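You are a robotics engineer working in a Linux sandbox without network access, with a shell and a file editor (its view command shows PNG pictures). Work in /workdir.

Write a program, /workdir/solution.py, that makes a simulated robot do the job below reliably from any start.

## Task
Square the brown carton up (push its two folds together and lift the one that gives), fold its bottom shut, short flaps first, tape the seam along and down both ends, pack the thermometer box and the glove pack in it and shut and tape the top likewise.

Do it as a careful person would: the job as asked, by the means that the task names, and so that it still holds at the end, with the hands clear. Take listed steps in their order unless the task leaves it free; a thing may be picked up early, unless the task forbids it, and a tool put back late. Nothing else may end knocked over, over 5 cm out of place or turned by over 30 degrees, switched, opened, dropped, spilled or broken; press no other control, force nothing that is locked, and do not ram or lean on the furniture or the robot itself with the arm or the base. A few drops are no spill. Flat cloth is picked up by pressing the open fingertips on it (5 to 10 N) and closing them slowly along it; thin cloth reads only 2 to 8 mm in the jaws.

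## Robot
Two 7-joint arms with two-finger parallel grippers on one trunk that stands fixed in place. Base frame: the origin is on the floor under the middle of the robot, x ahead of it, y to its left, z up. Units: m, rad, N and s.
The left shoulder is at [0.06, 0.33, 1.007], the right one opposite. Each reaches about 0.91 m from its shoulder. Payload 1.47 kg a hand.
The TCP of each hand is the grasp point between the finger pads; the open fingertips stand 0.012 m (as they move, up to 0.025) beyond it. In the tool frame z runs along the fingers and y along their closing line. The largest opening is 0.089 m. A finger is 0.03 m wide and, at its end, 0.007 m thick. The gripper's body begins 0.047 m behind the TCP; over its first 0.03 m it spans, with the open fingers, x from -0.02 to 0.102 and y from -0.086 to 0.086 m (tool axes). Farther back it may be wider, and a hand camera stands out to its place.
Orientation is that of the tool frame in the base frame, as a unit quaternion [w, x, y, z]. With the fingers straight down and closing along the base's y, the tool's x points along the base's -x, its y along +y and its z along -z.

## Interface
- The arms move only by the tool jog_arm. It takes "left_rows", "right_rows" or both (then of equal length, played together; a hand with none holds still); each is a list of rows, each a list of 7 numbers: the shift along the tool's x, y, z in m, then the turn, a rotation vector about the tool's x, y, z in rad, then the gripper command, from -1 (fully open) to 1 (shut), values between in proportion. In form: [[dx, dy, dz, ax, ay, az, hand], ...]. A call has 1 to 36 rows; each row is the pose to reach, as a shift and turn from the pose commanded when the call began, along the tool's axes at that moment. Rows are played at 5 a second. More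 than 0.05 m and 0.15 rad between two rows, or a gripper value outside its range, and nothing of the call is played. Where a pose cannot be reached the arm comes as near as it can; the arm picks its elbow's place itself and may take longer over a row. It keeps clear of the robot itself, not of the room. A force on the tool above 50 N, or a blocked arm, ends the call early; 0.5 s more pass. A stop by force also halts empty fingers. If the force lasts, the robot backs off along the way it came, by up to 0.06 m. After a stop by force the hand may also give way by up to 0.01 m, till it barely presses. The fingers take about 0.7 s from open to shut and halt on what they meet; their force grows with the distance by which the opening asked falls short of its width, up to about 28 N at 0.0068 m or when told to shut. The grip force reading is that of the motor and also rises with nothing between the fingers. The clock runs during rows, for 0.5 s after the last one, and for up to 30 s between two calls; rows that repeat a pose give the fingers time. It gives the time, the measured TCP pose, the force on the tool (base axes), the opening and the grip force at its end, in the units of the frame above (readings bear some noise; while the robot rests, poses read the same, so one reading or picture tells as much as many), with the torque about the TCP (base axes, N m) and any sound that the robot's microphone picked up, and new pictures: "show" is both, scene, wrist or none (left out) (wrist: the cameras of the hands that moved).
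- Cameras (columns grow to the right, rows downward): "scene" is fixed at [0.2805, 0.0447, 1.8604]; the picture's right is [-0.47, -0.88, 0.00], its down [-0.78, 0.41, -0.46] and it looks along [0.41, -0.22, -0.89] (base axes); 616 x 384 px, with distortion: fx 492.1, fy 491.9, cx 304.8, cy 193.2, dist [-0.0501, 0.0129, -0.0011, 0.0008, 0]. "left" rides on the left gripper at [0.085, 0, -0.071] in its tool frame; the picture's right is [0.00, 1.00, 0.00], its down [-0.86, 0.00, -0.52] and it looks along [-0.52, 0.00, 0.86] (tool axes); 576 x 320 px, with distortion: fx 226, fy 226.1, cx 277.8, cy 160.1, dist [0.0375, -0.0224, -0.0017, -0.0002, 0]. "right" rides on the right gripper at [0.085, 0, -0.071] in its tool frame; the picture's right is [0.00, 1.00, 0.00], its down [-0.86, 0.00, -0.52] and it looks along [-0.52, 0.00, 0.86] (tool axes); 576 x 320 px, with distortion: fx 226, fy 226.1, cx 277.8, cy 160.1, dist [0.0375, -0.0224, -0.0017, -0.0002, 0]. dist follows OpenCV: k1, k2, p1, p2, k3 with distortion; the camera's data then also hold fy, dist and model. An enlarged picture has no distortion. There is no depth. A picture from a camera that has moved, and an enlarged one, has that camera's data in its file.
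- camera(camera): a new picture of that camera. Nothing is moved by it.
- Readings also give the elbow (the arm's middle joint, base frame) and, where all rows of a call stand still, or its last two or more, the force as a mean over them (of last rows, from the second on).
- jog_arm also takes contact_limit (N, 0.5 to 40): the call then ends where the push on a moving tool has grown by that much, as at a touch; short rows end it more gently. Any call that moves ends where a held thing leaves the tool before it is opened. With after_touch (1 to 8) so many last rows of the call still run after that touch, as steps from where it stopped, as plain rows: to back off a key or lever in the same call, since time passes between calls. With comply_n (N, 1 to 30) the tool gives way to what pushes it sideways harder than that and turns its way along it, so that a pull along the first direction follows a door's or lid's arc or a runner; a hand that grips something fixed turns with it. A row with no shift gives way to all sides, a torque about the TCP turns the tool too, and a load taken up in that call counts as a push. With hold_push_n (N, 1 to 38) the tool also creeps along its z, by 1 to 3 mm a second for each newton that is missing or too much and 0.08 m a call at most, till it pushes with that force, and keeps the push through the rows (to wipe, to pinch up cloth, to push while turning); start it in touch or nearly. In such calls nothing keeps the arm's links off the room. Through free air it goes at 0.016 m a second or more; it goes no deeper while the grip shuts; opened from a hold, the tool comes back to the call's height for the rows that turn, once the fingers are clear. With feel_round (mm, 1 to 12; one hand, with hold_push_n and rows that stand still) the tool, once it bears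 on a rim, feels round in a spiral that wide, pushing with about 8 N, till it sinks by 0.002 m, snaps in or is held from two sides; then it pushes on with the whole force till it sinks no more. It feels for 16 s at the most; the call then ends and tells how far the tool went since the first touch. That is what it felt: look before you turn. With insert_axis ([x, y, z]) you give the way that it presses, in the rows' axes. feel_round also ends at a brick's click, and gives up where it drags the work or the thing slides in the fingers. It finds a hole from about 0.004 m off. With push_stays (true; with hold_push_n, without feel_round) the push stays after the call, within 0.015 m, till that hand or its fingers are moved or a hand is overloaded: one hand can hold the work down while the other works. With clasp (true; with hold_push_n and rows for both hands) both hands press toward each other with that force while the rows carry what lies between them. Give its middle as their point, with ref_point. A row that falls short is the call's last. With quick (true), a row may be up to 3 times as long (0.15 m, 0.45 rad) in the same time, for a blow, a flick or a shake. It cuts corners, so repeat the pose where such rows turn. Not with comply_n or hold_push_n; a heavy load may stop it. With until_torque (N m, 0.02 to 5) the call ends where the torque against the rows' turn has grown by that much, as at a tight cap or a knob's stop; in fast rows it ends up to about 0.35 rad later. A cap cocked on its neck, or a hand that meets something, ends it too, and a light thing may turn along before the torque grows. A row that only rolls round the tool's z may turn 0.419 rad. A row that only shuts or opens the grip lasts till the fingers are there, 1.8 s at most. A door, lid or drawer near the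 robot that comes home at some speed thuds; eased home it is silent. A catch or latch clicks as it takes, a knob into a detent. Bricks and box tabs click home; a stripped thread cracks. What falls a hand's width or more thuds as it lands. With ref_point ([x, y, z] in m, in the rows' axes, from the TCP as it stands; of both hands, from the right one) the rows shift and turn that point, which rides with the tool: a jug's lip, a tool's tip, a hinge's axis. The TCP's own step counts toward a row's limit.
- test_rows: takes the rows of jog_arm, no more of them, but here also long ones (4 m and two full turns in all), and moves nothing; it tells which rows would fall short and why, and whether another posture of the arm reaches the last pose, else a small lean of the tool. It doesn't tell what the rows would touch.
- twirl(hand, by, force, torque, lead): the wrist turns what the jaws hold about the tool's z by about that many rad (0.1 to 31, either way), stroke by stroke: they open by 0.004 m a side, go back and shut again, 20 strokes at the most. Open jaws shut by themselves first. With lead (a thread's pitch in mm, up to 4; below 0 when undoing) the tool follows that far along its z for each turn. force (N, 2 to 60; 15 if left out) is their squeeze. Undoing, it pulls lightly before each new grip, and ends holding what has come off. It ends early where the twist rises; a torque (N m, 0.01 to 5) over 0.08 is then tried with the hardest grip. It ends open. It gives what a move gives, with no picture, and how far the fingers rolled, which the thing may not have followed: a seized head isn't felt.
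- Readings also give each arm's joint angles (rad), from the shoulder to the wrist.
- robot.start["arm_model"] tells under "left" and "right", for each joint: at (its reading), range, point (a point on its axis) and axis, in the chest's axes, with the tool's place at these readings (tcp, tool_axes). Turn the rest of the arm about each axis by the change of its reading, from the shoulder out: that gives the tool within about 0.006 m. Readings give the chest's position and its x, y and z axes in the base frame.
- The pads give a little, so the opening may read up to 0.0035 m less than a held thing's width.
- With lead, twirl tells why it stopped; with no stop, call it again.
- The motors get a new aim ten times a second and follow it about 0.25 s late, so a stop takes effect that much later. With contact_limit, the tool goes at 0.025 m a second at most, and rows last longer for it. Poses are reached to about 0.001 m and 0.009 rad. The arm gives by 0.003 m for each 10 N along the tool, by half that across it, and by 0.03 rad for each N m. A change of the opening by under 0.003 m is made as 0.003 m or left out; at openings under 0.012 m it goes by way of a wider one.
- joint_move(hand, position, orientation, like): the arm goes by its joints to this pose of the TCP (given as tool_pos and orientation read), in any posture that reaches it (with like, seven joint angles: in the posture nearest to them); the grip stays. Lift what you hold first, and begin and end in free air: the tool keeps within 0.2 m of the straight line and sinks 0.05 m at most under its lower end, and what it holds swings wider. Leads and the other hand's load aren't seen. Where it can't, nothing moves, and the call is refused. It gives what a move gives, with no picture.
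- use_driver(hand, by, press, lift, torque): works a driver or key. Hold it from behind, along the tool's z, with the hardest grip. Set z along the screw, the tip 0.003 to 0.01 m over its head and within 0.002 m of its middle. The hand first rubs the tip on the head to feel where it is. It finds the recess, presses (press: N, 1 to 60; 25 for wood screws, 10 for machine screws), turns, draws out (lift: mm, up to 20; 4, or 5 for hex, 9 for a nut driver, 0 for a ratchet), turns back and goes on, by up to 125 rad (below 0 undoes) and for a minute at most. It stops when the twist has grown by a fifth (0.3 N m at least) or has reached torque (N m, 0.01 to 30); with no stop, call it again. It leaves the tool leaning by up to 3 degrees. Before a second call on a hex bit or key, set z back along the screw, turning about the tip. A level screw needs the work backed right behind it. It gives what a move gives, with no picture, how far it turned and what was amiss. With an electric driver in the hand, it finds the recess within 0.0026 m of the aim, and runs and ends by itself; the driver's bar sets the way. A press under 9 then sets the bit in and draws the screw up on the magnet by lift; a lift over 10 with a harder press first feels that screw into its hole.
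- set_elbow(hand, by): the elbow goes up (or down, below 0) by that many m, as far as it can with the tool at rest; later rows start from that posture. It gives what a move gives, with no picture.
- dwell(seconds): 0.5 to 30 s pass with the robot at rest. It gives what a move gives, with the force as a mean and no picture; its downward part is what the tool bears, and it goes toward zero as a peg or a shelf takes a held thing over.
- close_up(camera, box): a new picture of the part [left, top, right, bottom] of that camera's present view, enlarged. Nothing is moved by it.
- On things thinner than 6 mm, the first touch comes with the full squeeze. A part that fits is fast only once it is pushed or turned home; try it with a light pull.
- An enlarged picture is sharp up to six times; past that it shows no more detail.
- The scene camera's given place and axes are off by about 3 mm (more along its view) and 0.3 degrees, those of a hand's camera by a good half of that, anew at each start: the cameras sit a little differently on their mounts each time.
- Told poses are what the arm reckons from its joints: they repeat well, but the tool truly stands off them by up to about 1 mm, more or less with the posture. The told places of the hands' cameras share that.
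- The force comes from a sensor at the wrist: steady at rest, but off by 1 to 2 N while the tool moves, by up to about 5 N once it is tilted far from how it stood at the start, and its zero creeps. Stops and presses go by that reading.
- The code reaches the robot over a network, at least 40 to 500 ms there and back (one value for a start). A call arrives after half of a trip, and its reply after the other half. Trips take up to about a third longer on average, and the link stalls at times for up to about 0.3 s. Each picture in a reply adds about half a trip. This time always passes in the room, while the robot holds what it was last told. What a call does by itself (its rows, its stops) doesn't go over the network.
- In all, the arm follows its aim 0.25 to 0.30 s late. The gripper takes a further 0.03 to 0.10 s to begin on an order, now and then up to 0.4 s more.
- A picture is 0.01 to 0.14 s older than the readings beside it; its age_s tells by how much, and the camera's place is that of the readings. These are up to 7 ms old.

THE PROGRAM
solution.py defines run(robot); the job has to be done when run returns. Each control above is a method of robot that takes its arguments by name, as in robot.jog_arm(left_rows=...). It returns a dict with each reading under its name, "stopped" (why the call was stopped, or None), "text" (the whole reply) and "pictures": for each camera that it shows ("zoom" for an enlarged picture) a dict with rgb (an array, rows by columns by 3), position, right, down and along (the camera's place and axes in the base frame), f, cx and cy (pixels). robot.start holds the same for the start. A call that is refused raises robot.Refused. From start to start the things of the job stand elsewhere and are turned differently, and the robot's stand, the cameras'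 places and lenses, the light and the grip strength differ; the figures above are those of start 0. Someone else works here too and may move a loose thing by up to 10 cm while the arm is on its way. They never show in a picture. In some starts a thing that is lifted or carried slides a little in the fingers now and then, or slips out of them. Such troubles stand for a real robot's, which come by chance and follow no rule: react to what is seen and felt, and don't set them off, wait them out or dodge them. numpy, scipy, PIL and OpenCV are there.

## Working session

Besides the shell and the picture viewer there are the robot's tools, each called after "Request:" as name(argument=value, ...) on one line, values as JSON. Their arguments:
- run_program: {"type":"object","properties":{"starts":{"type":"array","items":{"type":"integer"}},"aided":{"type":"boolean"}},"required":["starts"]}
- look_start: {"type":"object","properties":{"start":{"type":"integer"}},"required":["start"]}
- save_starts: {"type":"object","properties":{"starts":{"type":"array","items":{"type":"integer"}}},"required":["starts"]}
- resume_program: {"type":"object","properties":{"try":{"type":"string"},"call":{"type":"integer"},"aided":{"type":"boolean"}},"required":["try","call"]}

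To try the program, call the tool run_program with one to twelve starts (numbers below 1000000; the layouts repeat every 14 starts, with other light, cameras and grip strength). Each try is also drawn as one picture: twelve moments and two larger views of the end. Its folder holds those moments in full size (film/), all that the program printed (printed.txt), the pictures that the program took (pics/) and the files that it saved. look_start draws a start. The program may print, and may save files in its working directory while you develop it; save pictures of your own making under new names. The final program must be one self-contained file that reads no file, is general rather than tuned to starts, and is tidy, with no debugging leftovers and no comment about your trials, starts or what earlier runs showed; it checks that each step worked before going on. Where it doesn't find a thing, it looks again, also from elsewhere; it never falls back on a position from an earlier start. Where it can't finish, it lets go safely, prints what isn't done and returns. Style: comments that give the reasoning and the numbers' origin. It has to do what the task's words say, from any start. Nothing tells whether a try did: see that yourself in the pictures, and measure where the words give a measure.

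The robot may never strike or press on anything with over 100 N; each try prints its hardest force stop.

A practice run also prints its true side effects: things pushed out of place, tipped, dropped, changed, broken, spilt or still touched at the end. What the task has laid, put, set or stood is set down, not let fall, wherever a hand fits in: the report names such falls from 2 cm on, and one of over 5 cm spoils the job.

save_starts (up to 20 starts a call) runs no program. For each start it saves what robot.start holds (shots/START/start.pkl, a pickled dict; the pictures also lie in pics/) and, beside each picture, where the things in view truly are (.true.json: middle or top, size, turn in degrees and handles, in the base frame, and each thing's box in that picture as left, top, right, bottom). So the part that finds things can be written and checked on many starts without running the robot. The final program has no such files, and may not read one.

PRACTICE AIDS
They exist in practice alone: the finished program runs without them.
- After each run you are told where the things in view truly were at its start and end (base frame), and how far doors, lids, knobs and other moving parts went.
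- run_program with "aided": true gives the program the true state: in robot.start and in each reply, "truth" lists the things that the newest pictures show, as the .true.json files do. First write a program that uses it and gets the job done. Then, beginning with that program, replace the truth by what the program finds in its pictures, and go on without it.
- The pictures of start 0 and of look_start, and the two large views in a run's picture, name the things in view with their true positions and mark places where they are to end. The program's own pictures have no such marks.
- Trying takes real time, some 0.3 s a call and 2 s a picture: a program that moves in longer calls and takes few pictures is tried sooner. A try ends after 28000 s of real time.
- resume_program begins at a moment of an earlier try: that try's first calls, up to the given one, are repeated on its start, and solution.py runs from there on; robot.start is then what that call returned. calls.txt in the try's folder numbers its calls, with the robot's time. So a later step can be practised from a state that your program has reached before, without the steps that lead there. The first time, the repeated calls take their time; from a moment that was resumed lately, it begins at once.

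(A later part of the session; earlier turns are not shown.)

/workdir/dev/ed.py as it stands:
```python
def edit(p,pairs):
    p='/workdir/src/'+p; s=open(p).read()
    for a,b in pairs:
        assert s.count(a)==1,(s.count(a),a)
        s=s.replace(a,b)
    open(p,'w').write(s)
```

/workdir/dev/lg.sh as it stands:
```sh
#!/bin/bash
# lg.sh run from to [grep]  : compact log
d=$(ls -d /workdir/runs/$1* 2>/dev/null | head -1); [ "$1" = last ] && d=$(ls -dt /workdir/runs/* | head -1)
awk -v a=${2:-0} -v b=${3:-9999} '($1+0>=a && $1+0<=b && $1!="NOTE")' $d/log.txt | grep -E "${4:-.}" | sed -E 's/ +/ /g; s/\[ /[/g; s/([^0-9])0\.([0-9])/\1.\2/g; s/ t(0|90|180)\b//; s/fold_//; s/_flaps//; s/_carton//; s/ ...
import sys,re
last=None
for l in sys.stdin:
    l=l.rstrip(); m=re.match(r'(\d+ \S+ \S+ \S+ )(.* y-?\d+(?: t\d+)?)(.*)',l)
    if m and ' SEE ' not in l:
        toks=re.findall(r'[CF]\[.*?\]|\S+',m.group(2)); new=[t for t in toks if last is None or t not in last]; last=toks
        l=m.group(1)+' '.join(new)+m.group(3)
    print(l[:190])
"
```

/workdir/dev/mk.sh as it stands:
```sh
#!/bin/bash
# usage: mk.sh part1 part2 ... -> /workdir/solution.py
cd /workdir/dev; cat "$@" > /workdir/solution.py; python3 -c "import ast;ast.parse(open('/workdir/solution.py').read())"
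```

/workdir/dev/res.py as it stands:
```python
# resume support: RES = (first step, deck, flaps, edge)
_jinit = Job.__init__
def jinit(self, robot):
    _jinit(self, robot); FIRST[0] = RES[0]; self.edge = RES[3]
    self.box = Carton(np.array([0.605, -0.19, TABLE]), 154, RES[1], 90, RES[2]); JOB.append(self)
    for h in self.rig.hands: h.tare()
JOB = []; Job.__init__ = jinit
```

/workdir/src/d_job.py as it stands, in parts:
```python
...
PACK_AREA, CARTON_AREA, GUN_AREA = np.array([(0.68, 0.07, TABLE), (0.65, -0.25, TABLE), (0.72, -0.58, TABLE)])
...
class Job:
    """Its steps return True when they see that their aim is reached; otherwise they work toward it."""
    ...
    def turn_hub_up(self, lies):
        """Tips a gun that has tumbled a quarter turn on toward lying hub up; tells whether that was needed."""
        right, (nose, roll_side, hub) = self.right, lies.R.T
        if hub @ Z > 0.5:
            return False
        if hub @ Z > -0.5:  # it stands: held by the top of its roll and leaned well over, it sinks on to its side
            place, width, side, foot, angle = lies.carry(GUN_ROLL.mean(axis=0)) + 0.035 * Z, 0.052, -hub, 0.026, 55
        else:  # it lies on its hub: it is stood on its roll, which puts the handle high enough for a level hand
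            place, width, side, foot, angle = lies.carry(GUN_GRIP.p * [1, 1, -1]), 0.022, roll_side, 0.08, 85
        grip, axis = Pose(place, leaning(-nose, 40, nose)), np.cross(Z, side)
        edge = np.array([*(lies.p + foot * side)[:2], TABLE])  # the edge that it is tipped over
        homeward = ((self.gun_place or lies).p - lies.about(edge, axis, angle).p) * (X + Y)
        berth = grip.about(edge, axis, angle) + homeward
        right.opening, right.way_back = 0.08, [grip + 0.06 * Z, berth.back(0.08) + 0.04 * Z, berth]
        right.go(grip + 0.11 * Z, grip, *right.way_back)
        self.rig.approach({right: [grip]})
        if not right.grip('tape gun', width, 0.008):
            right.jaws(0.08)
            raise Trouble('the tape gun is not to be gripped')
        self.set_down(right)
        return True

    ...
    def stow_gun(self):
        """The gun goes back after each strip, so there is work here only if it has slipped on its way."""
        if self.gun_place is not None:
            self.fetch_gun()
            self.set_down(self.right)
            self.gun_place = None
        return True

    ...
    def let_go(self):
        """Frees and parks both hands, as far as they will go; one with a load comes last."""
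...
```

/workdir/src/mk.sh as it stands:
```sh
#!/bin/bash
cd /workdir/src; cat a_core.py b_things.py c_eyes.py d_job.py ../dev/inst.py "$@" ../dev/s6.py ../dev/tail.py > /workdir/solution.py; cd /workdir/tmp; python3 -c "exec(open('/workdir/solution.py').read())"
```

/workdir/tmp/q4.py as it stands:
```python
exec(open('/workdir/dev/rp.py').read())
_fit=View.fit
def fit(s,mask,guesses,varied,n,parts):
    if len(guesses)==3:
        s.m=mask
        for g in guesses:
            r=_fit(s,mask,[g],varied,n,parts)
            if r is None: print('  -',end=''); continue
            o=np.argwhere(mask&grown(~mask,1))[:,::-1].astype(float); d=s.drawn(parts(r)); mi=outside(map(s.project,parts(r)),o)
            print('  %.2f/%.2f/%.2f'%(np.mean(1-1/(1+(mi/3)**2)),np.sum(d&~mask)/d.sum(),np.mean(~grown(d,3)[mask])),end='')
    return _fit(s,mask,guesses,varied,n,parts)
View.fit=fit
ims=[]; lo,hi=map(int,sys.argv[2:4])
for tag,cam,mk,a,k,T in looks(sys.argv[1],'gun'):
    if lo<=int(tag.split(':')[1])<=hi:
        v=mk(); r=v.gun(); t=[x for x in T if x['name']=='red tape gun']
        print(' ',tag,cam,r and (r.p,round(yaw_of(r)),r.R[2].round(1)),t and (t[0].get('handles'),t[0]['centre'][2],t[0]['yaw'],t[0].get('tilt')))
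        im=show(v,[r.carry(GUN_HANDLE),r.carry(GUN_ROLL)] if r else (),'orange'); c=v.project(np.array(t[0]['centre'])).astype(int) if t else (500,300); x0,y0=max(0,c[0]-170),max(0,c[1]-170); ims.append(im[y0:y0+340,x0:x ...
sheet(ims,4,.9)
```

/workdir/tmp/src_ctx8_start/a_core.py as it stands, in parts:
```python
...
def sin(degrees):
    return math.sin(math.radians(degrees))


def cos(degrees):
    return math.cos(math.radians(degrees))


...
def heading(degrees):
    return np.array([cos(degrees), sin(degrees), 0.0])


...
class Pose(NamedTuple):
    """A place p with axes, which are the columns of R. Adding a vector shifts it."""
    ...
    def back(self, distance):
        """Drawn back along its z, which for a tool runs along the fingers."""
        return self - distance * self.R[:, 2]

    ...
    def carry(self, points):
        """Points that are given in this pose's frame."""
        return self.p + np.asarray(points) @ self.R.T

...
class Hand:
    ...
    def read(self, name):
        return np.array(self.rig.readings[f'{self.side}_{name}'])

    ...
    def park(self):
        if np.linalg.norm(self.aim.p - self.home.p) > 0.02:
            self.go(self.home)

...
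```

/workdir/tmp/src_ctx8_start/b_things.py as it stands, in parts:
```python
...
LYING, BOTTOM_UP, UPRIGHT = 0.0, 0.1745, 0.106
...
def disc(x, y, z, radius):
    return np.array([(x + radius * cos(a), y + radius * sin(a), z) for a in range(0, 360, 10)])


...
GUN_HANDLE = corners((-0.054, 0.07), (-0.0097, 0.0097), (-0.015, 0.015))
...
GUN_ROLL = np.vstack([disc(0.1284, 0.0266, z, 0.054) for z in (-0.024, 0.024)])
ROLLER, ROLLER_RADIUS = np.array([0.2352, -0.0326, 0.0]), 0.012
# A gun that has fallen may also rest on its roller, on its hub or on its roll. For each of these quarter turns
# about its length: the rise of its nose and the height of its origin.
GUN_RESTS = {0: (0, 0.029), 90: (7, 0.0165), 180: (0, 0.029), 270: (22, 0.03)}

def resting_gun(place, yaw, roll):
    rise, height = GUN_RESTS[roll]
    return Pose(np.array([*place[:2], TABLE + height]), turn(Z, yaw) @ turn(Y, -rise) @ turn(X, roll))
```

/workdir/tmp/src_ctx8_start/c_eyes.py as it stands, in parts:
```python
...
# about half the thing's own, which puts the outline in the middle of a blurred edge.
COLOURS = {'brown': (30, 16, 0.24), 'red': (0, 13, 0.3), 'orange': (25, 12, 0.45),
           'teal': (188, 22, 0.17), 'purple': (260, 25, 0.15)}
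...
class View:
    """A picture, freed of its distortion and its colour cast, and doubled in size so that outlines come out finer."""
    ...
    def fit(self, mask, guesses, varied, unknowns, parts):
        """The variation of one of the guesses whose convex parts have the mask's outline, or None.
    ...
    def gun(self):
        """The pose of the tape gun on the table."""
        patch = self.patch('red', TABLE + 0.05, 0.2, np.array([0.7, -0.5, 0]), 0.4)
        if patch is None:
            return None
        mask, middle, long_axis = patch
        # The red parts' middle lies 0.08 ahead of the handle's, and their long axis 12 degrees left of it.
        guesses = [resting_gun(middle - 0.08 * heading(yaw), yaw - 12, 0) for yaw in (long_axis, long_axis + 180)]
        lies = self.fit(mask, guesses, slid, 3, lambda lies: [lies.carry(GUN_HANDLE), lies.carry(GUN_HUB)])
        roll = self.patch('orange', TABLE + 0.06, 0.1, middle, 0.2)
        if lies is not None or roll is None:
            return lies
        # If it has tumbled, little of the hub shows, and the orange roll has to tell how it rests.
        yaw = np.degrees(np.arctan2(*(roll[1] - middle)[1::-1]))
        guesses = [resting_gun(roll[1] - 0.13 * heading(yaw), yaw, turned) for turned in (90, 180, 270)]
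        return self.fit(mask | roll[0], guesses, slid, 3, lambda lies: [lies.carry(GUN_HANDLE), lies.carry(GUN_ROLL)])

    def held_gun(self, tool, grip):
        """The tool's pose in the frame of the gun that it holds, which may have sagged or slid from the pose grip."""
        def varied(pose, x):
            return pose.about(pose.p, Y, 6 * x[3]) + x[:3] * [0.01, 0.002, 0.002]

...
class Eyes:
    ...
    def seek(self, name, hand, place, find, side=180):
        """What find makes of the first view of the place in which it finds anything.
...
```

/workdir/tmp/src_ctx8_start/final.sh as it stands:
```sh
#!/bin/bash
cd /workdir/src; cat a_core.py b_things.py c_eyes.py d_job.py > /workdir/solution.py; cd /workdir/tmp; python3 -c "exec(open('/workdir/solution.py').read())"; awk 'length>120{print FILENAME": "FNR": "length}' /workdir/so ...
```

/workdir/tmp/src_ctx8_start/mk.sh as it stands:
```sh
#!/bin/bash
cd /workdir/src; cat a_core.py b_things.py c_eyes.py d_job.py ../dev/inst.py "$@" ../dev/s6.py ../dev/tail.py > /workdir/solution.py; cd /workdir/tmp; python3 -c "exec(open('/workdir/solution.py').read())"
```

```bash
cd /workdir; dev/lg.sh 061_start137 | grep -v TAPE | sed -E 's/(Th|Gl)\([^)]*\) ?//g; s/[bflr][BT]-?[0-9]+ //g' | cut -c1-150
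```

```text
1 take:1378 [0,0,0]40 [0,0,0]89 sk88 C[.59 -.182 .841] y154
2 take:1378 [0,0,0]40 [0,0,0]89 Gun(.704,-.701,.766,-18,90)
3 SEE 1 right gun [.616 -.678 .736] y-17.9 | [[.617 -.673 .738]] -18.
4 turn_hub_up:1169 [0,0,0]40 [0,0,0]80 
5 turn_hub_up:1169 [0,0,0]40 [0,0,1]80 F[.624 -.119 .841]
6 turn_hub_up:1170 [0,0,0]40 [0,0,0]80 
7 turn_hub_up:1171 [0,0,0]40 [0,1,3]58 Gun(.703,-.705,.766,-19,90)
8 set_down:1420 [0,0,0]40 [0,0,-4]58 Gun(.703,-.705,.826,-19,90)
9 set_down:1421 [0,0,0]40 [1,1,-4]58 sk88 Gun(.728,-.620,.791,-13,35) C[.59 -.182 .841]
10 set_down:1422 [0,0,0]40 [1,1,-2]58 Gun(.728,-.619,.765,-14,35) STOP  12 (right hand): the force on the t
11 set_down:1423 [0,0,0]40 [0,0,0]78 Gun(.730,-.613,.762,-12,26)
12 set_down:1424 [0,0,0]40 [1,2,0]78 Gun(.723,-.595,.749,-3,0)
13 take:1386 [0,0,0]40 [0,1,1]89 
14 take:1386 [1,0,0]40 [0,0,0]89 F[.624 -.119 .841]
15 SEE 2 right gun [.626 -.61 .749] y-4.0 | [[.629 -.607 .749]] -3.
16 take:1383 [0,0,0]40 [0,0,0]60 
17 take:1383 [0,0,-1]40 [0,1,0]60 sk88 C[.59 -.182 .841]
18 SEE 3 right gun [.63 -.606 .749] y-3.2 | [[.629 -.607 .749]] -3.
19 take:1392 [0,0,-1]40 [1,0,0]60 
20 take:1393 [0,0,-1]40 [0,0,1]60 
21 take:1393 [0,0,-1]40 [0,1,1]22 Gun(.724,-.594,.749,-4,0)
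22 fetch_gun:1153 [0,-1,-1]40 [0,0,-4]22 Gun(.723,-.594,.897,-4,1)
23 set_down:1420 [0,0,0]40 [0,0,-4]22 Gun(.728,-.604,.898,-5,1)
24 set_down:1421 [0,0,0]40 [0,0,-4]22 Gun(.728,-.605,.772,-6,1)
25 set_down:1422 [0,0,0]40 [0,0,-3]22 Gun(.728,-.605,.750,-6,1) STOP  11 (right hand): the force on the t
26 set_down:1423 [0,0,0]40 [0,1,0]47 Gun(.728,-.605,.749,-6,0)
27 set_down:1424 [0,0,0]40 [0,0,1]47 
28 - [0,0,0]40 [0,0,0]89 
29 - [0,0,0]40 [0,0,0]89 
30 SEE 4 right gun [.63 -.616 .749] y-6.0 | [[.633 -.613 .749]] -6.
31 let_go:1442 [1,0,-1]40 [0,0,0]89 rB88
```

```bash
cd /workdir/src; sed -i 's/0.035 \* Z, 0.052, -hub/0.035 * Z, 0.056, -hub/' d_job.py; cat > /workdir/tmp/x.py <<'EOF'
RES=(1, BOTTOM_UP, (50,88,50,88), 0.49)
def _run(robot):
    job = Job(robot)
    job.gun_place = resting_gun((0.634,-0.614), -5.3, 0)
    lies = job.eyes.seek('gun', job.right, GUN_AREA, View.gun)
    job.turn_hub_up(Pose(lies.p, lies.R @ np.diag([1,1,-1])))
    job.right.park()
    job.stow_gun()
    job.eyes.seek('gun', job.right, GUN_AREA, View.gun)
    job.let_go()
run = _run
EOF
./mk.sh ../dev/res.py ../tmp/x.py
```

```text
(no output)
```

Request:
resume_program(try="059_start137", call=159, aided=true)

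```text
start 137: the program ran to its end; ended at 479 s after 22 calls; force stops 0; side effects: none; picture: runs/062_start137/film.png
truly, at the start (base frame, m): thermometer box middle [0.63, 0.018, 0.74], turned -16.0 degrees; brown carton inside top [0.644, -0.174, 0.793], turned -86.0 degrees; glove pack middle [0.759, 0.149, 0.739], turned -15.0 degrees; brown carton back bottom flap middle [0.612, -0.316, 0.731], turned to 0.0 degrees (shut 90.0, open 0.0); brown carton front bottom flap middle [0.602, -0.177, 0.722], turned to 0.0 degrees (shut 90.0, open 0.0); brown carton left bottom flap middle [0.603, -0.142, 0.728], turned to 0.0 degrees (shut 90.0, open 0.0); brown carton right bottom flap middle [0.619, -0.351, 0.724], turned to -0.0 degrees (shut 90.0, open 0.0)
truly, at the end (base frame, m): brown carton middle [0.624, -0.119, 0.841], turned 154.0 degrees; thermometer box middle [0.63, 0.018, 0.74], turned -16.0 degrees; glove pack middle [0.759, 0.149, 0.739], turned -15.0 degrees; brown carton back bottom flap middle [0.569, -0.221, 0.914], turned to 52.1 degrees (shut 90.0, open 0.0); brown carton back wall middle [0.557, -0.246, 0.841], turned to 91.8 degrees (shut 90.0, open 0.0); brown carton right bottom flap middle [0.526, -0.152, 0.889], turned to 88.2 degrees (shut 90.0, open 0.0); brown carton right wall middle [0.494, -0.136, 0.841], turned to 88.2 degrees (shut 90.0, open 0.0); brown carton left bottom flap middle [0.655, -0.213, 0.889], turned to 88.2 degrees (shut 90.0, open 0.0); brown carton front bottom flap middle [0.611, -0.145, 0.914], turned to 52.4 degrees (shut 90.0, open 0.0); brown carton back top flap middle [0.557, -0.246, 0.755], turned to 0.4 degrees (shut 90.0, open 0.0); brown carton left wall middle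 [0.686, -0.23, 0.841], turned to 88.2 degrees (shut 90.0, open 0.0); brown carton right top flap middle [0.494, -0.136, 0.759], turned to -0.0 degrees (shut 90.0, open 0.0)
truly, parts that move: brown carton back bottom flap turns from 90 (shut) to 0 (open) degrees: 0 at the start, 0 to 52.1 on the way, 52.1 at the end; brown carton front bottom flap turns from 90 (shut) to 0 (open) degrees: 0 at the start, 0 to 52.4 on the way, 52.4 at the end; brown carton left bottom flap turns from 90 (shut) to 0 (open) degrees: 0 at the start, 0 to 88.2 on the way, 88.2 at the end; brown carton right bottom flap turns from 90 (shut) to 0 (open) degrees: -0 at the start, -0 to 88.2 on the way, 88.2 at the end; brown carton back wall turns from 90 (shut) to 0 (open) degrees: 91.8 at the start, 91.8 to 91.8 on the way, 91.8 at the end; brown carton right wall turns from 90 (shut) to 0 (open) degrees: 88.2 at the start, 88.2 to 88.2 on the way, 88.2 at the end; brown carton back top flap turns from 90 (shut) to 0 (open) degrees: 0.4 at the start, 0.4 to 0.4 on the way, 0.4 at the end; brown carton left wall turns from 90 (shut) to 0 (open) degrees: 88.2 at the start, 88.2 to 88.2 on the way, 88.2 at the end
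EXC Trouble('the tape gun is not to be seen') [('_run', 1553), ('stow_gun', 1250), ('fetch_gun', 1149), ('take', 1378), ('seek', 833)]
STEPS
```

```bash
cd /workdir; dev/lg.sh last | grep -v TAPE | sed -E 's/(Th|Gl)\([^)]*\) ?//g; s/[bflr][BT]-?[0-9]+ //g; s/[CF]\[[^]]*\]//; s/sk88//' | cut -c1-150
```

```text
1 - [0,0,0]40 [0,0,0]89   y154
2 - [0,0,0]40 [0,0,0]89 Gun(.704,-.701,.766,-18,90)
3 SEE 1 right gun [.616 -.678 .736] y-17.9 | [[.617 -.673 .738]] -18.
4 turn_hub_up:1169 [0,0,0]40 [0,0,0]80 
5 turn_hub_up:1169 [0,0,0]40 [0,0,0]80 
6 turn_hub_up:1170 [0,0,0]40 [0,0,0]80 
7 turn_hub_up:1171 [0,0,0]40 [0,0,0]58 Gun(.703,-.704,.766,-19,90)
8 set_down:1420 [0,0,0]40 [0,0,-4]58 Gun(.705,-.705,.819,-19,91)
9 set_down:1421 [0,0,0]40 [0,0,-4]58 Gun(.719,-.659,.787,-30,143)
10 set_down:1422 [0,0,-1]40 [0,0,-1]58 Gun(.715,-.660,.763,-26,143) STOP  11 (right hand): the force on the t
11 set_down:1423 [0,0,-1]40 [0,1,-1]78 Gun(.712,-.666,.760,-27,151)
12 set_down:1424 [0,0,0]40 [0,0,0]78 Gun(.686,-.690,.747,-35,176)
13 - [0,0,-1]40 [0,0,0]78  
14 take:1378 [0,0,-1]40 [0,0,0]89 
15 take:1378 [0,0,0]40 [0,0,0]89 Gun(.686,-.690,.747,-35,176)
16 SEE 2 right gun None
17 take:1378 [0,0,-1]40 [-1,1,0]89 rB88
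18 SEE 3 right gun None
19 take:1378 [0,0,0]40 [0,0,0]89 
20 SEE 4 right gun None
21 take:1378 [0,0,0]40 [0,0,0]89  
22 SEE 5 scene gun None
```

```bash
cd /workdir; sed -n 1,40p dev/rp.py; cd tmp; python3 q4.py 062_start137 2 5
```

```text
exec(open('/workdir/dev/v.py').read())
import os
class U(pickle.Unpickler):
    def find_class(s,m,n): return globals()[n] if n in('Pose','Carton','Pack') else super().find_class(m,n)
def true_carton(T,like):
    T={t['name'].replace('brown carton ',''):t for t in T}
    if 'back wall' not in T or 'brown carton' not in T: return None
    t=T['brown carton']; c=(np.array(t['centre'])+T['back wall']['centre'])/2; yaw=like.yaw+(t['yaw']-like.yaw+90)%180-90; same=abs((t['yaw']-yaw+180)%360-180)<90
    k='top' if like.deck==UPRIGHT else 'bottom'; names=('front','right','back','left') if like.deck!=UPRIGHT else ('front','left','back','right')
    sk=180-T['back wall']['now']
    return Carton(np.array([*c[:2],TABLE]),yaw,like.deck,180-sk if like.deck==UPRIGHT else sk,tuple(T.get(f'{n} {k} flap',{'now':np.nan})['now'] for n in names))
def looks(pat,name):
    for d in sorted(sum((glob.glob(f'/workdir/runs/{p}*') for p in pat.split(',')),[])):
        if not os.path.exists(d+'/looks.pkl'): continue
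        pics=[p for p in sorted(glob.glob(d+'/pics/*.png')) if not os.path.basename(p).startswith('000')]
        for n,cam,nm,a,k,T,arms in U(open(d+'/looks.pkl','rb')).load():
            if nm==name and n<=len(pics):
                a=[Carton(*x) if nm=='carton' else Pack(*x) if nm=='pack' and i==0 else Pose(*x) if nm=='held_gun' else x for i,x in enumerate(a)]
                yield os.path.basename(d)+':%d'%n,cam,(lambda p=pics[n-1],arms=arms,cam=cam:View(lp(p),[x for h in arms if h!=cam for x in arms[h]])),a,k,T
  -  -  -  062_start137:2 right None ([[0.619, -0.623, 0.741]], 0.747, -35.0, 176)
  -  -  -  062_start137:3 right None ([[0.619, -0.623, 0.741]], 0.747, -35.0, 176)
  -  -  -  062_start137:4 right None ([[0.619, -0.623, 0.741]], 0.747, -35.0, 176)
  062_start137:5 scene None []
```

View /workdir/tmp/a.png

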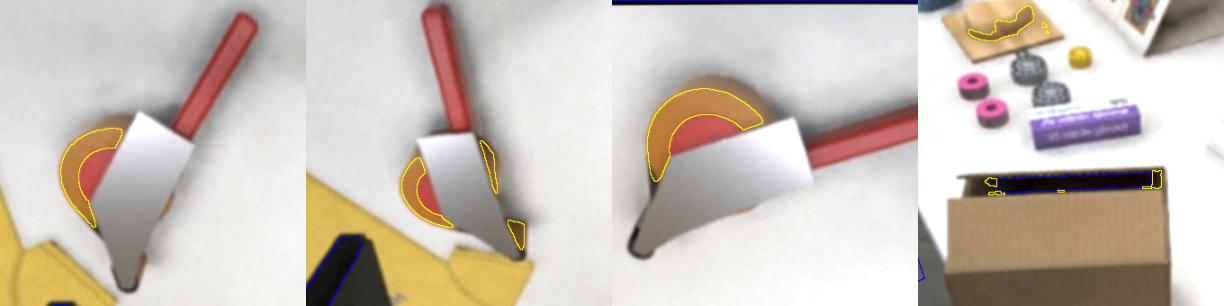

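```bash
cd /workdir/src; cat > /workdir/tmp/e.py <<'EOF'
exec(open('/workdir/dev/ed.py').read())
edit('b_things.py',[("180: (0, 0.029)","180: (4, 0.021)")])
edit('c_eyes.py',[("'orange': (25, 12, 0.45)","'orange': (25, 12, 0.35)"),
("""        # If it has tumbled, little of the hub shows, and the orange roll has to tell how it rests.
        yaw = np.degrees(np.arctan2(*(roll[1] - middle)[1::-1]))
        guesses = [resting_gun(roll[1] - 0.13 * heading(yaw), yaw, turned) for turned in (90, 180, 270)]
        return self.fit(mask | roll[0], guesses, slid, 3, lambda lies: [lies.carry(GUN_HANDLE), lies.carry(GUN_ROLL)])
""",
"""
        # If it has tumbled, little of the hub shows, and the orange roll has to tell how it rests.
        def parts(lies):  # hub down, its grey plate covers the roll as far as 0.037 from the handle's line
            return [lies.carry(GUN_HANDLE), lies.carry(GUN_ROLL[(GUN_ROLL[:, 1] > 0.037) | (lies.R[2, 2] > -0.5)])]

        yaw = long_axis if heading(long_axis) @ (roll[1] - middle) > 0 else long_axis + 180
        guesses = [resting_gun(middle - 0.03 * heading(yaw), yaw, turned) for turned in (90, 180, 270)]
        return self.fit(mask | roll[0], guesses, slid, 3, parts)
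""")])
EOF
python3 /workdir/tmp/e.py; ./final.sh; cd ../tmp; python3 q4.py 062_start137,060_start137 1 7
```

```text
  0.45/0.11/0.04  -  0.56/0.12/0.05  060_start137:1 right (array([ 0.615, -0.677,  0.736]), -18, array([0.1, 1. , 0. ])) ([[0.617, -0.673, 0.738]], 0.766, -18.0, 90)
  0.29/0.05/0.01  -  0.32/0.06/0.02  060_start137:2 right (array([ 0.622, -0.632,  0.736]), 19, array([0.1, 1. , 0. ])) ([[0.626, -0.629, 0.738]], 0.766, 20.0, 90)
  0.37/0.17/0.03  -  0.54/0.19/0.04  060_start137:3 right (array([ 0.61 , -0.584,  0.736]), 58, array([0.1, 1. , 0. ])) ([[0.611, -0.582, 0.738]], 0.766, 58.0, 90)
  0.42/0.17/0.11  -  0.57/0.20/0.12  060_start137:4 right (array([ 0.58 , -0.557,  0.736]), 87, array([0.1, 1. , 0. ])) ([[0.582, -0.558, 0.738]], 0.766, 87.0, 90)
  -  -  -  060_start137:5 right None ([[0.552, -0.557, 0.74]], 0.765, 109.0, 76)
  -  -  0.59/0.12/0.15  060_start137:6 right (array([ 0.543, -0.556,  0.75 ]), 113, array([ 0.4, -0.9, -0. ])) ([[0.552, -0.557, 0.74]], 0.765, 109.0, 76)
  0.47/0.23/0.13  -  0.59/0.25/0.14  060_start137:7 right (array([ 0.57 , -0.549,  0.736]), 92, array([0.1, 1. , 0. ])) ([[0.573, -0.55, 0.738]], 0.766, 93.0, 90)
  0.44/0.11/0.04  -  0.57/0.13/0.04  062_start137:1 right (array([ 0.616, -0.678,  0.736]), -18, array([0.1, 1. , 0. ])) ([[0.617, -0.673, 0.738]], 0.766, -18.0, 90)
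  -  0.33/0.11/0.03  -  062_start137:2 right (array([ 0.616, -0.626,  0.741]), -35, array([ 0.1,  0. , -1. ])) ([[0.619, -0.623, 0.741]], 0.747, -35.0, 176)
  -  0.50/0.27/0.10  -  062_start137:3 right (array([ 0.612, -0.624,  0.741]), -35, array([ 0.1,  0. , -1. ])) ([[0.619, -0.623, 0.741]], 0.747, -35.0, 176)
  -  -  -  062_start137:4 right None ([[0.619, -0.623, 0.741]], 0.747, -35.0, 176)
  062_start137:5 scene None []
```

View /workdir/tmp/a.png

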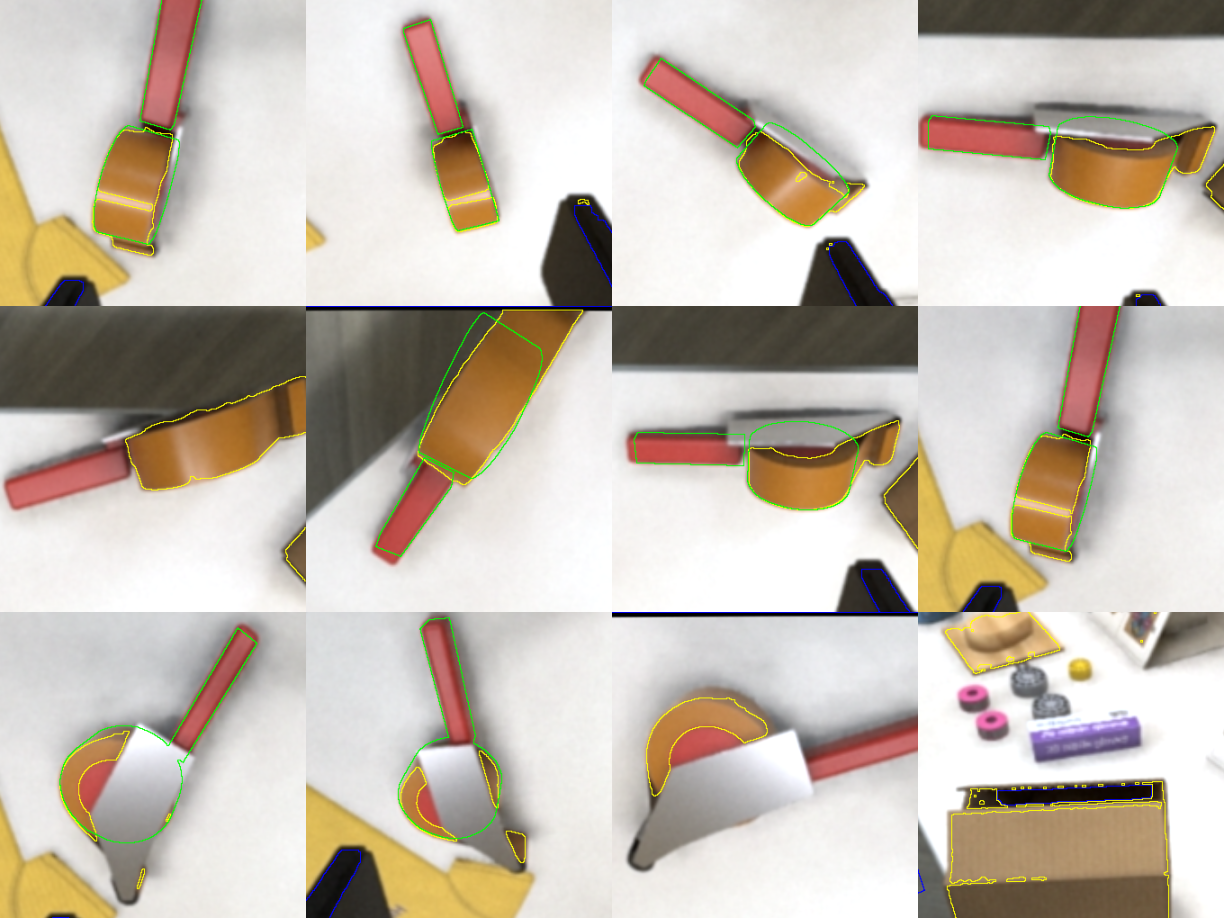

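```bash
cd /workdir/src; ./mk.sh ../dev/res.py ../tmp/x.py
```

```text
(no output)
```

Request:
resume_program(try="059_start137", call=159, aided=true)

```text
start 137: the program ran to its end; ended at 507 s after 30 calls; force stops 0; side effects: none; picture: runs/063_start137/film.png
truly, at the start (base frame, m): thermometer box middle [0.63, 0.018, 0.74], turned -16.0 degrees; brown carton inside top [0.644, -0.174, 0.793], turned -86.0 degrees; glove pack middle [0.759, 0.149, 0.739], turned -15.0 degrees; brown carton back bottom flap middle [0.612, -0.316, 0.731], turned to 0.0 degrees (shut 90.0, open 0.0); brown carton front bottom flap middle [0.602, -0.177, 0.722], turned to 0.0 degrees (shut 90.0, open 0.0); brown carton left bottom flap middle [0.603, -0.142, 0.728], turned to 0.0 degrees (shut 90.0, open 0.0); brown carton right bottom flap middle [0.619, -0.351, 0.724], turned to -0.0 degrees (shut 90.0, open 0.0)
truly, at the end (base frame, m): brown carton middle [0.624, -0.119, 0.841], turned 154.0 degrees; thermometer box middle [0.63, 0.018, 0.74], turned -16.0 degrees; glove pack middle [0.759, 0.149, 0.739], turned -15.0 degrees; red tape gun middle [0.577, -0.596, 0.769], turned -53.0 degrees; brown carton back bottom flap middle [0.569, -0.221, 0.914], turned to 52.1 degrees (shut 90.0, open 0.0); brown carton back wall middle [0.557, -0.246, 0.841], turned to 91.8 degrees (shut 90.0, open 0.0); brown carton left wall middle [0.686, -0.23, 0.841], turned to 88.2 degrees (shut 90.0, open 0.0); brown carton right bottom flap middle [0.526, -0.152, 0.889], turned to 88.2 degrees (shut 90.0, open 0.0); brown carton back top flap middle [0.557, -0.246, 0.755], turned to 0.4 degrees (shut 90.0, open 0.0); brown carton front bottom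 flap middle [0.611, -0.145, 0.914], turned to 52.4 degrees (shut 90.0, open 0.0)
truly, parts that move: brown carton back bottom flap turns from 90 (shut) to 0 (open) degrees: 0 at the start, 0 to 52.1 on the way, 52.1 at the end; brown carton front bottom flap turns from 90 (shut) to 0 (open) degrees: 0 at the start, 0 to 52.4 on the way, 52.4 at the end; brown carton left bottom flap turns from 90 (shut) to 0 (open) degrees: 0 at the start, 0 to 88.2 on the way, 88.2 at the end; brown carton right bottom flap turns from 90 (shut) to 0 (open) degrees: -0 at the start, -0 to 88.2 on the way, 88.2 at the end; brown carton back wall turns from 90 (shut) to 0 (open) degrees: 91.8 at the start, 91.8 to 91.8 on the way, 91.8 at the end; brown carton right wall turns from 90 (shut) to 0 (open) degrees: 88.2 at the start, 88.2 to 88.2 on the way, 88.2 at the end; brown carton back top flap turns from 90 (shut) to 0 (open) degrees: 0.4 at the start, 0.4 to 0.4 on the way, 0.4 at the end; brown carton left wall turns from 90 (shut) to 0 (open) degrees: 88.2 at the start, 88.2 to 88.2 on the way, 88.2 at the end
EXC NoWay('a place is out of reach') [('fetch_gun', 1153), ('take', 1386), ('turn_hub_up', 1173), ('go', 301), ('posture', 212)]
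STEPS
```

```bash
cd /workdir; dev/lg.sh last 13 | grep -v TAPE | sed -E 's/(Th|Gl)\([^)]*\) ?//g; s/[bflr][BT]-?[0-9]+ //g; s/[CF]\[[^]]*\]//; s/sk88//' | cut -c1-150
```

```text
13 - [1,0,0]40 [0,0,0]78   y154
14 take:1382 [1,0,0]40 [0,0,0]89 
15 take:1382 [0,0,0]40 [0,0,0]89 Gun(.682,-.699,.747,-39,176)
16 SEE 2 right gun [.618 -.631 .741] y-39.4 | [[.62 -.627 .741]] -39.
17 turn_hub_up:1173 [0,0,0]40 [0,0,0]81 
18 turn_hub_up:1173 [1,0,0]40 [0,1,0]81 
19 turn_hub_up:1174 [0,0,0]40 [0,1,0]81 
20 turn_hub_up:1175 [0,0,0]40 [1,-1,1]22 Gun(.679,-.703,.748,-39,176)
21 set_down:1424 [0,0,0]40 [0,1,-4]22 Gun(.679,-.703,.806,-39,176)
22 set_down:1425 [0,0,0]40 [0,0,-4]22 Gun(.703,-.678,.811,-43,95)
23 set_down:1426 [0,0,0]40 [0,1,-1]22 Gun(.703,-.678,.784,-43,95) STOP  12 (right hand): the force on the t
24 set_down:1427 [0,0,-1]40 [0,0,1]47 Gun(.699,-.677,.780,-46,90)
25 set_down:1428 [0,0,0]40 [0,0,-2]48 Gun(.634,-.683,.799,-35,90)
26 take:1390 [0,0,0]40 [1,0,0]89 Gun(.633,-.685,.802,-34,90)
27 take:1390 [0,0,0]40 [0,0,0]89 Gun(.577,-.596,.769,-53,90) 
28 SEE 3 right gun None
29 take:1390 [0,0,0]40 [0,0,0]89  
30 SEE 4 right gun [.507 -.508 .736] y-51.6 | [[.521 -.521 .752]] -53.
```

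```bash
cd /workdir/src; cat > /workdir/tmp/e.py <<'EOF'
exec(open('/workdir/dev/ed.py').read())
edit('d_job.py',[("""        right.opening, right.way_back = 0.08, [grip + 0.06 * Z, berth.back(0.08) + 0.04 * Z, berth]
""","""        out = sin(angle) * side + (cos(angle) + 0.1) * Z  # the hand leaves across the gun, which would roll along
        right.opening, right.way_back = 0.08, [grip + 0.06 * Z, berth + 0.04 * Z, berth + 0.09 * out, berth]
""")])
EOF
python3 /workdir/tmp/e.py; ./mk.sh ../dev/res.py ../tmp/x.py
```

```text
(no output)
```

Request:
resume_program(try="059_start137", call=159, aided=true)

```text
start 137: the program ran to its end; ended at 508 s after 30 calls; force stops 0; side effects: none; picture: runs/064_start137/film.png
truly, at the start (base frame, m): thermometer box middle [0.63, 0.018, 0.74], turned -16.0 degrees; brown carton inside top [0.644, -0.174, 0.793], turned -86.0 degrees; glove pack middle [0.759, 0.149, 0.739], turned -15.0 degrees; brown carton back bottom flap middle [0.612, -0.316, 0.731], turned to 0.0 degrees (shut 90.0, open 0.0); brown carton front bottom flap middle [0.602, -0.177, 0.722], turned to 0.0 degrees (shut 90.0, open 0.0); brown carton left bottom flap middle [0.603, -0.142, 0.728], turned to 0.0 degrees (shut 90.0, open 0.0); brown carton right bottom flap middle [0.619, -0.351, 0.724], turned to -0.0 degrees (shut 90.0, open 0.0)
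truly, at the end (base frame, m): brown carton middle [0.624, -0.119, 0.841], turned 154.0 degrees; thermometer box middle [0.63, 0.018, 0.74], turned -16.0 degrees; glove pack middle [0.759, 0.149, 0.739], turned -15.0 degrees; red tape gun middle [0.617, -0.63, 0.769], turned -55.0 degrees; brown carton back bottom flap middle [0.569, -0.221, 0.914], turned to 52.1 degrees (shut 90.0, open 0.0); brown carton back wall middle [0.557, -0.246, 0.841], turned to 91.8 degrees (shut 90.0, open 0.0); brown carton left wall middle [0.686, -0.23, 0.841], turned to 88.2 degrees (shut 90.0, open 0.0); brown carton right bottom flap middle [0.526, -0.152, 0.889], turned to 88.2 degrees (shut 90.0, open 0.0); brown carton back top flap middle [0.557, -0.246, 0.755], turned to 0.4 degrees (shut 90.0, open 0.0)
truly, parts that move: brown carton back bottom flap turns from 90 (shut) to 0 (open) degrees: 0 at the start, 0 to 52.1 on the way, 52.1 at the end; brown carton front bottom flap turns from 90 (shut) to 0 (open) degrees: 0 at the start, 0 to 52.4 on the way, 52.4 at the end; brown carton left bottom flap turns from 90 (shut) to 0 (open) degrees: 0 at the start, 0 to 88.2 on the way, 88.2 at the end; brown carton right bottom flap turns from 90 (shut) to 0 (open) degrees: -0 at the start, -0 to 88.2 on the way, 88.2 at the end; brown carton back wall turns from 90 (shut) to 0 (open) degrees: 91.8 at the start, 91.8 to 91.8 on the way, 91.8 at the end; brown carton right wall turns from 90 (shut) to 0 (open) degrees: 88.2 at the start, 88.2 to 88.2 on the way, 88.2 at the end; brown carton back top flap turns from 90 (shut) to 0 (open) degrees: 0.4 at the start, 0.4 to 0.4 on the way, 0.4 at the end; brown carton left wall turns from 90 (shut) to 0 (open) degrees: 88.2 at the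 start, 88.2 to 88.2 on the way, 88.2 at the end
EXC NoWay('a place is out of reach') [('fetch_gun', 1153), ('take', 1387), ('turn_hub_up', 1174), ('go', 301), ('posture', 212)]
STEPS
```

```bash
cd /workdir; dev/lg.sh last 9 | grep -v TAPE | sed -E 's/(Th|Gl)\([^)]*\) ?//g; s/[bflr][BT]-?[0-9]+ //g; s/[CF]\[[^]]*\]//; s/sk88//' | cut -c1-150
```

```text
9 set_down:1426 [0,0,-1]40 [0,0,-4]58 Gun(.719,-.665,.793,-24,145)  y154
10 set_down:1427 [0,0,0]40 [0,0,-2]58 Gun(.720,-.664,.763,-25,145) STOP  12 (right hand): the force on the t
11 set_down:1428 [0,0,-1]40 [0,1,0]78 Gun(.716,-.669,.760,-27,153)
12 set_down:1429 [0,0,-1]40 [0,0,1]78 Gun(.703,-.697,.749,-25,180)
13 - [0,0,0]40 [0,0,0]78  
14 take:1383 [0,0,0]40 [0,0,0]89 
15 take:1383 [0,0,0]40 [0,0,0]89 Gun(.702,-.696,.747,-25,176)
16 SEE 2 right gun [.621 -.644 .741] y-25.9 | [[.625 -.64 .741]] -25.
17 turn_hub_up:1174 [0,0,0]40 [0,0,0]81 
18 turn_hub_up:1174 [1,0,0]40 [0,0,0]81 
19 turn_hub_up:1175 [0,0,0]40 [0,1,0]81 
20 turn_hub_up:1176 [1,0,0]40 [1,-1,2]22 Gun(.700,-.700,.748,-26,176)
21 set_down:1425 [0,0,0]40 [0,1,-4]22 Gun(.699,-.700,.806,-26,176)
22 set_down:1426 [0,0,0]40 [0,0,-4]22 Gun(.717,-.661,.811,-30,95)
23 set_down:1427 [0,0,0]40 [0,1,-2]22 Gun(.718,-.662,.784,-30,94) STOP  12 (right hand): the force on the t
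24 set_down:1428 [0,0,-1]40 [1,0,1]46 Gun(.713,-.662,.780,-35,90)
25 set_down:1429 [0,0,-1]40 [0,0,-1]47 Gun(.683,-.720,.786,-14,90) 
26 take:1391 [0,0,0]40 [0,0,0]89 Gun(.676,-.732,.801,-24,90)
27 take:1391 [0,0,0]40 [0,0,0]89 Gun(.617,-.630,.769,-55,90)
28 SEE 3 right gun None
29 take:1391 [0,0,0]40 [0,0,0]89  
30 SEE 4 right gun [.55 -.539 .736] y-52.2 | [[.563 -.553 .752]] -55.
```

```bash
cd /workdir/tmp; python3 q4.py 063_start137,064_start137 3 4
```

```text
  -  -  -  063_start137:3 right None ([[0.521, -0.521, 0.752]], 0.769, -53.0, 90)
  0.53/0.23/0.00  -  0.44/0.21/0.00  063_start137:4 right (array([ 0.507, -0.508,  0.736]), -52, array([0.1, 1. , 0. ])) ([[0.521, -0.521, 0.752]], 0.769, -53.0, 90)
  -  -  -  064_start137:3 right None ([[0.563, -0.553, 0.752]], 0.769, -55.0, 90)
  0.41/0.30/0.00  -  0.50/0.29/0.00  064_start137:4 right (array([ 0.55 , -0.539,  0.736]), -52, array([0.1, 1. , 0. ])) ([[0.563, -0.553, 0.752]], 0.769, -55.0, 90)
```

View /workdir/tmp/a.png

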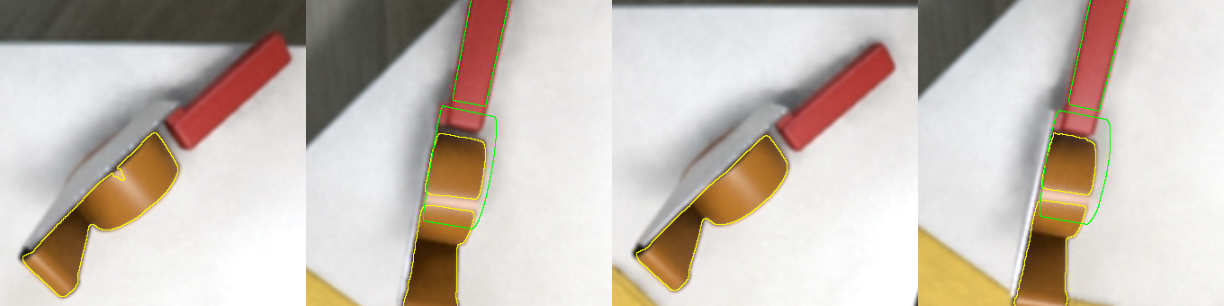

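```bash
cd /workdir/src; cat > /workdir/tmp/e.py <<'EOF'
exec(open('/workdir/dev/ed.py').read())
edit('b_things.py',[("""ROLLER, ROLLER_RADIUS = np.array([0.2352, -0.0326, 0.0]), 0.012
""","""ROLLER, ROLLER_RADIUS = np.array([0.2352, -0.0326, 0.0]), 0.012
GUN_TAPE = np.vstack([[(0.17, 0.0, z), *disc(*ROLLER[:2], z, ROLLER_RADIUS)] for z in (-0.024, 0.024)])  # its free end
"""),("270: (22, 0.03)","270: (22, 0.032)")])
edit('c_eyes.py',[("""        def parts(lies):  # hub down, its grey plate covers the roll as far as 0.037 from the handle's line
            return [lies.carry(GUN_HANDLE), lies.carry(GUN_ROLL[(GUN_ROLL[:, 1] > 0.037) | (lies.R[2, 2] > -0.5)])]
""","""        def parts(lies):  # hub down, its grey plate covers the tape as far as 0.037 from the handle's line
            tape = [GUN_ROLL, GUN_TAPE] if lies.R[2, 2] > -0.5 else [GUN_ROLL[GUN_ROLL[:, 1] > 0.037]]
            return [lies.carry(part) for part in (GUN_HANDLE, *tape)]
""")])
EOF
python3 /workdir/tmp/e.py; ./final.sh; cd ../tmp; sed -i 's/r.carry(GUN_ROLL)\]/r.carry(GUN_ROLL),r.carry(GUN_TAPE)]/' q4.py; python3 q4.py 063_start137,064_start137,060_start137 2 4 | cut -c1-170; python3 q4.py 059_start137 14 16 >/dev/null;  python3 q4.py 063_start137,064_start137,060_start137 2 4 > /dev/null
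```

```text
  0.28/0.06/0.01  -  0.37/0.36/0.00  060_start137:2 right (array([ 0.621, -0.633,  0.736]), 19, array([0.1, 1. , 0. ])) ([[0.626, -0.629, 0.738]], 0.766, 20.0, 90)
  0.39/0.20/0.00  -  0.56/0.43/0.02  060_start137:3 right (array([ 0.607, -0.588,  0.736]), 57, array([0.1, 1. , 0. ])) ([[0.611, -0.582, 0.738]], 0.766, 58.0, 90)
  0.37/0.19/0.01  -  0.61/0.45/0.09  060_start137:4 right (array([ 0.58 , -0.558,  0.736]), 87, array([0.1, 1. , 0. ])) ([[0.582, -0.558, 0.738]], 0.766, 87.0, 90)
  -  0.30/0.10/0.04  -  063_start137:2 right (array([ 0.618, -0.631,  0.741]), -39, array([ 0.1,  0. , -1. ])) ([[0.62, -0.627, 0.741]], 0.747, -39.0, 176)
  -  -  0.48/0.25/0.01  063_start137:3 right (array([ 0.519, -0.524,  0.752]), -53, array([ 0.4, -0.9, -0. ])) ([[0.521, -0.521, 0.752]], 0.769, -53.0, 90)
  0.53/0.28/0.00  -  0.44/0.42/0.00  063_start137:4 right (array([ 0.507, -0.508,  0.736]), -52, array([0.1, 1. , 0. ])) ([[0.521, -0.521, 0.752]], 0.769, -53.0, 90)
  -  0.34/0.15/0.03  -  064_start137:2 right (array([ 0.621, -0.644,  0.741]), -26, array([ 0.1,  0. , -1. ])) ([[0.625, -0.64, 0.741]], 0.747, -25.0, 176)
  -  -  0.43/0.27/0.00  064_start137:3 right (array([ 0.561, -0.557,  0.752]), -55, array([ 0.4, -0.9, -0. ])) ([[0.563, -0.553, 0.752]], 0.769, -55.0, 90)
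  0.40/0.33/0.00  -  -  064_start137:4 right (array([ 0.55 , -0.54 ,  0.736]), -52, array([0.1, 1. , 0. ])) ([[0.563, -0.553, 0.752]], 0.769, -55.0, 90)
```

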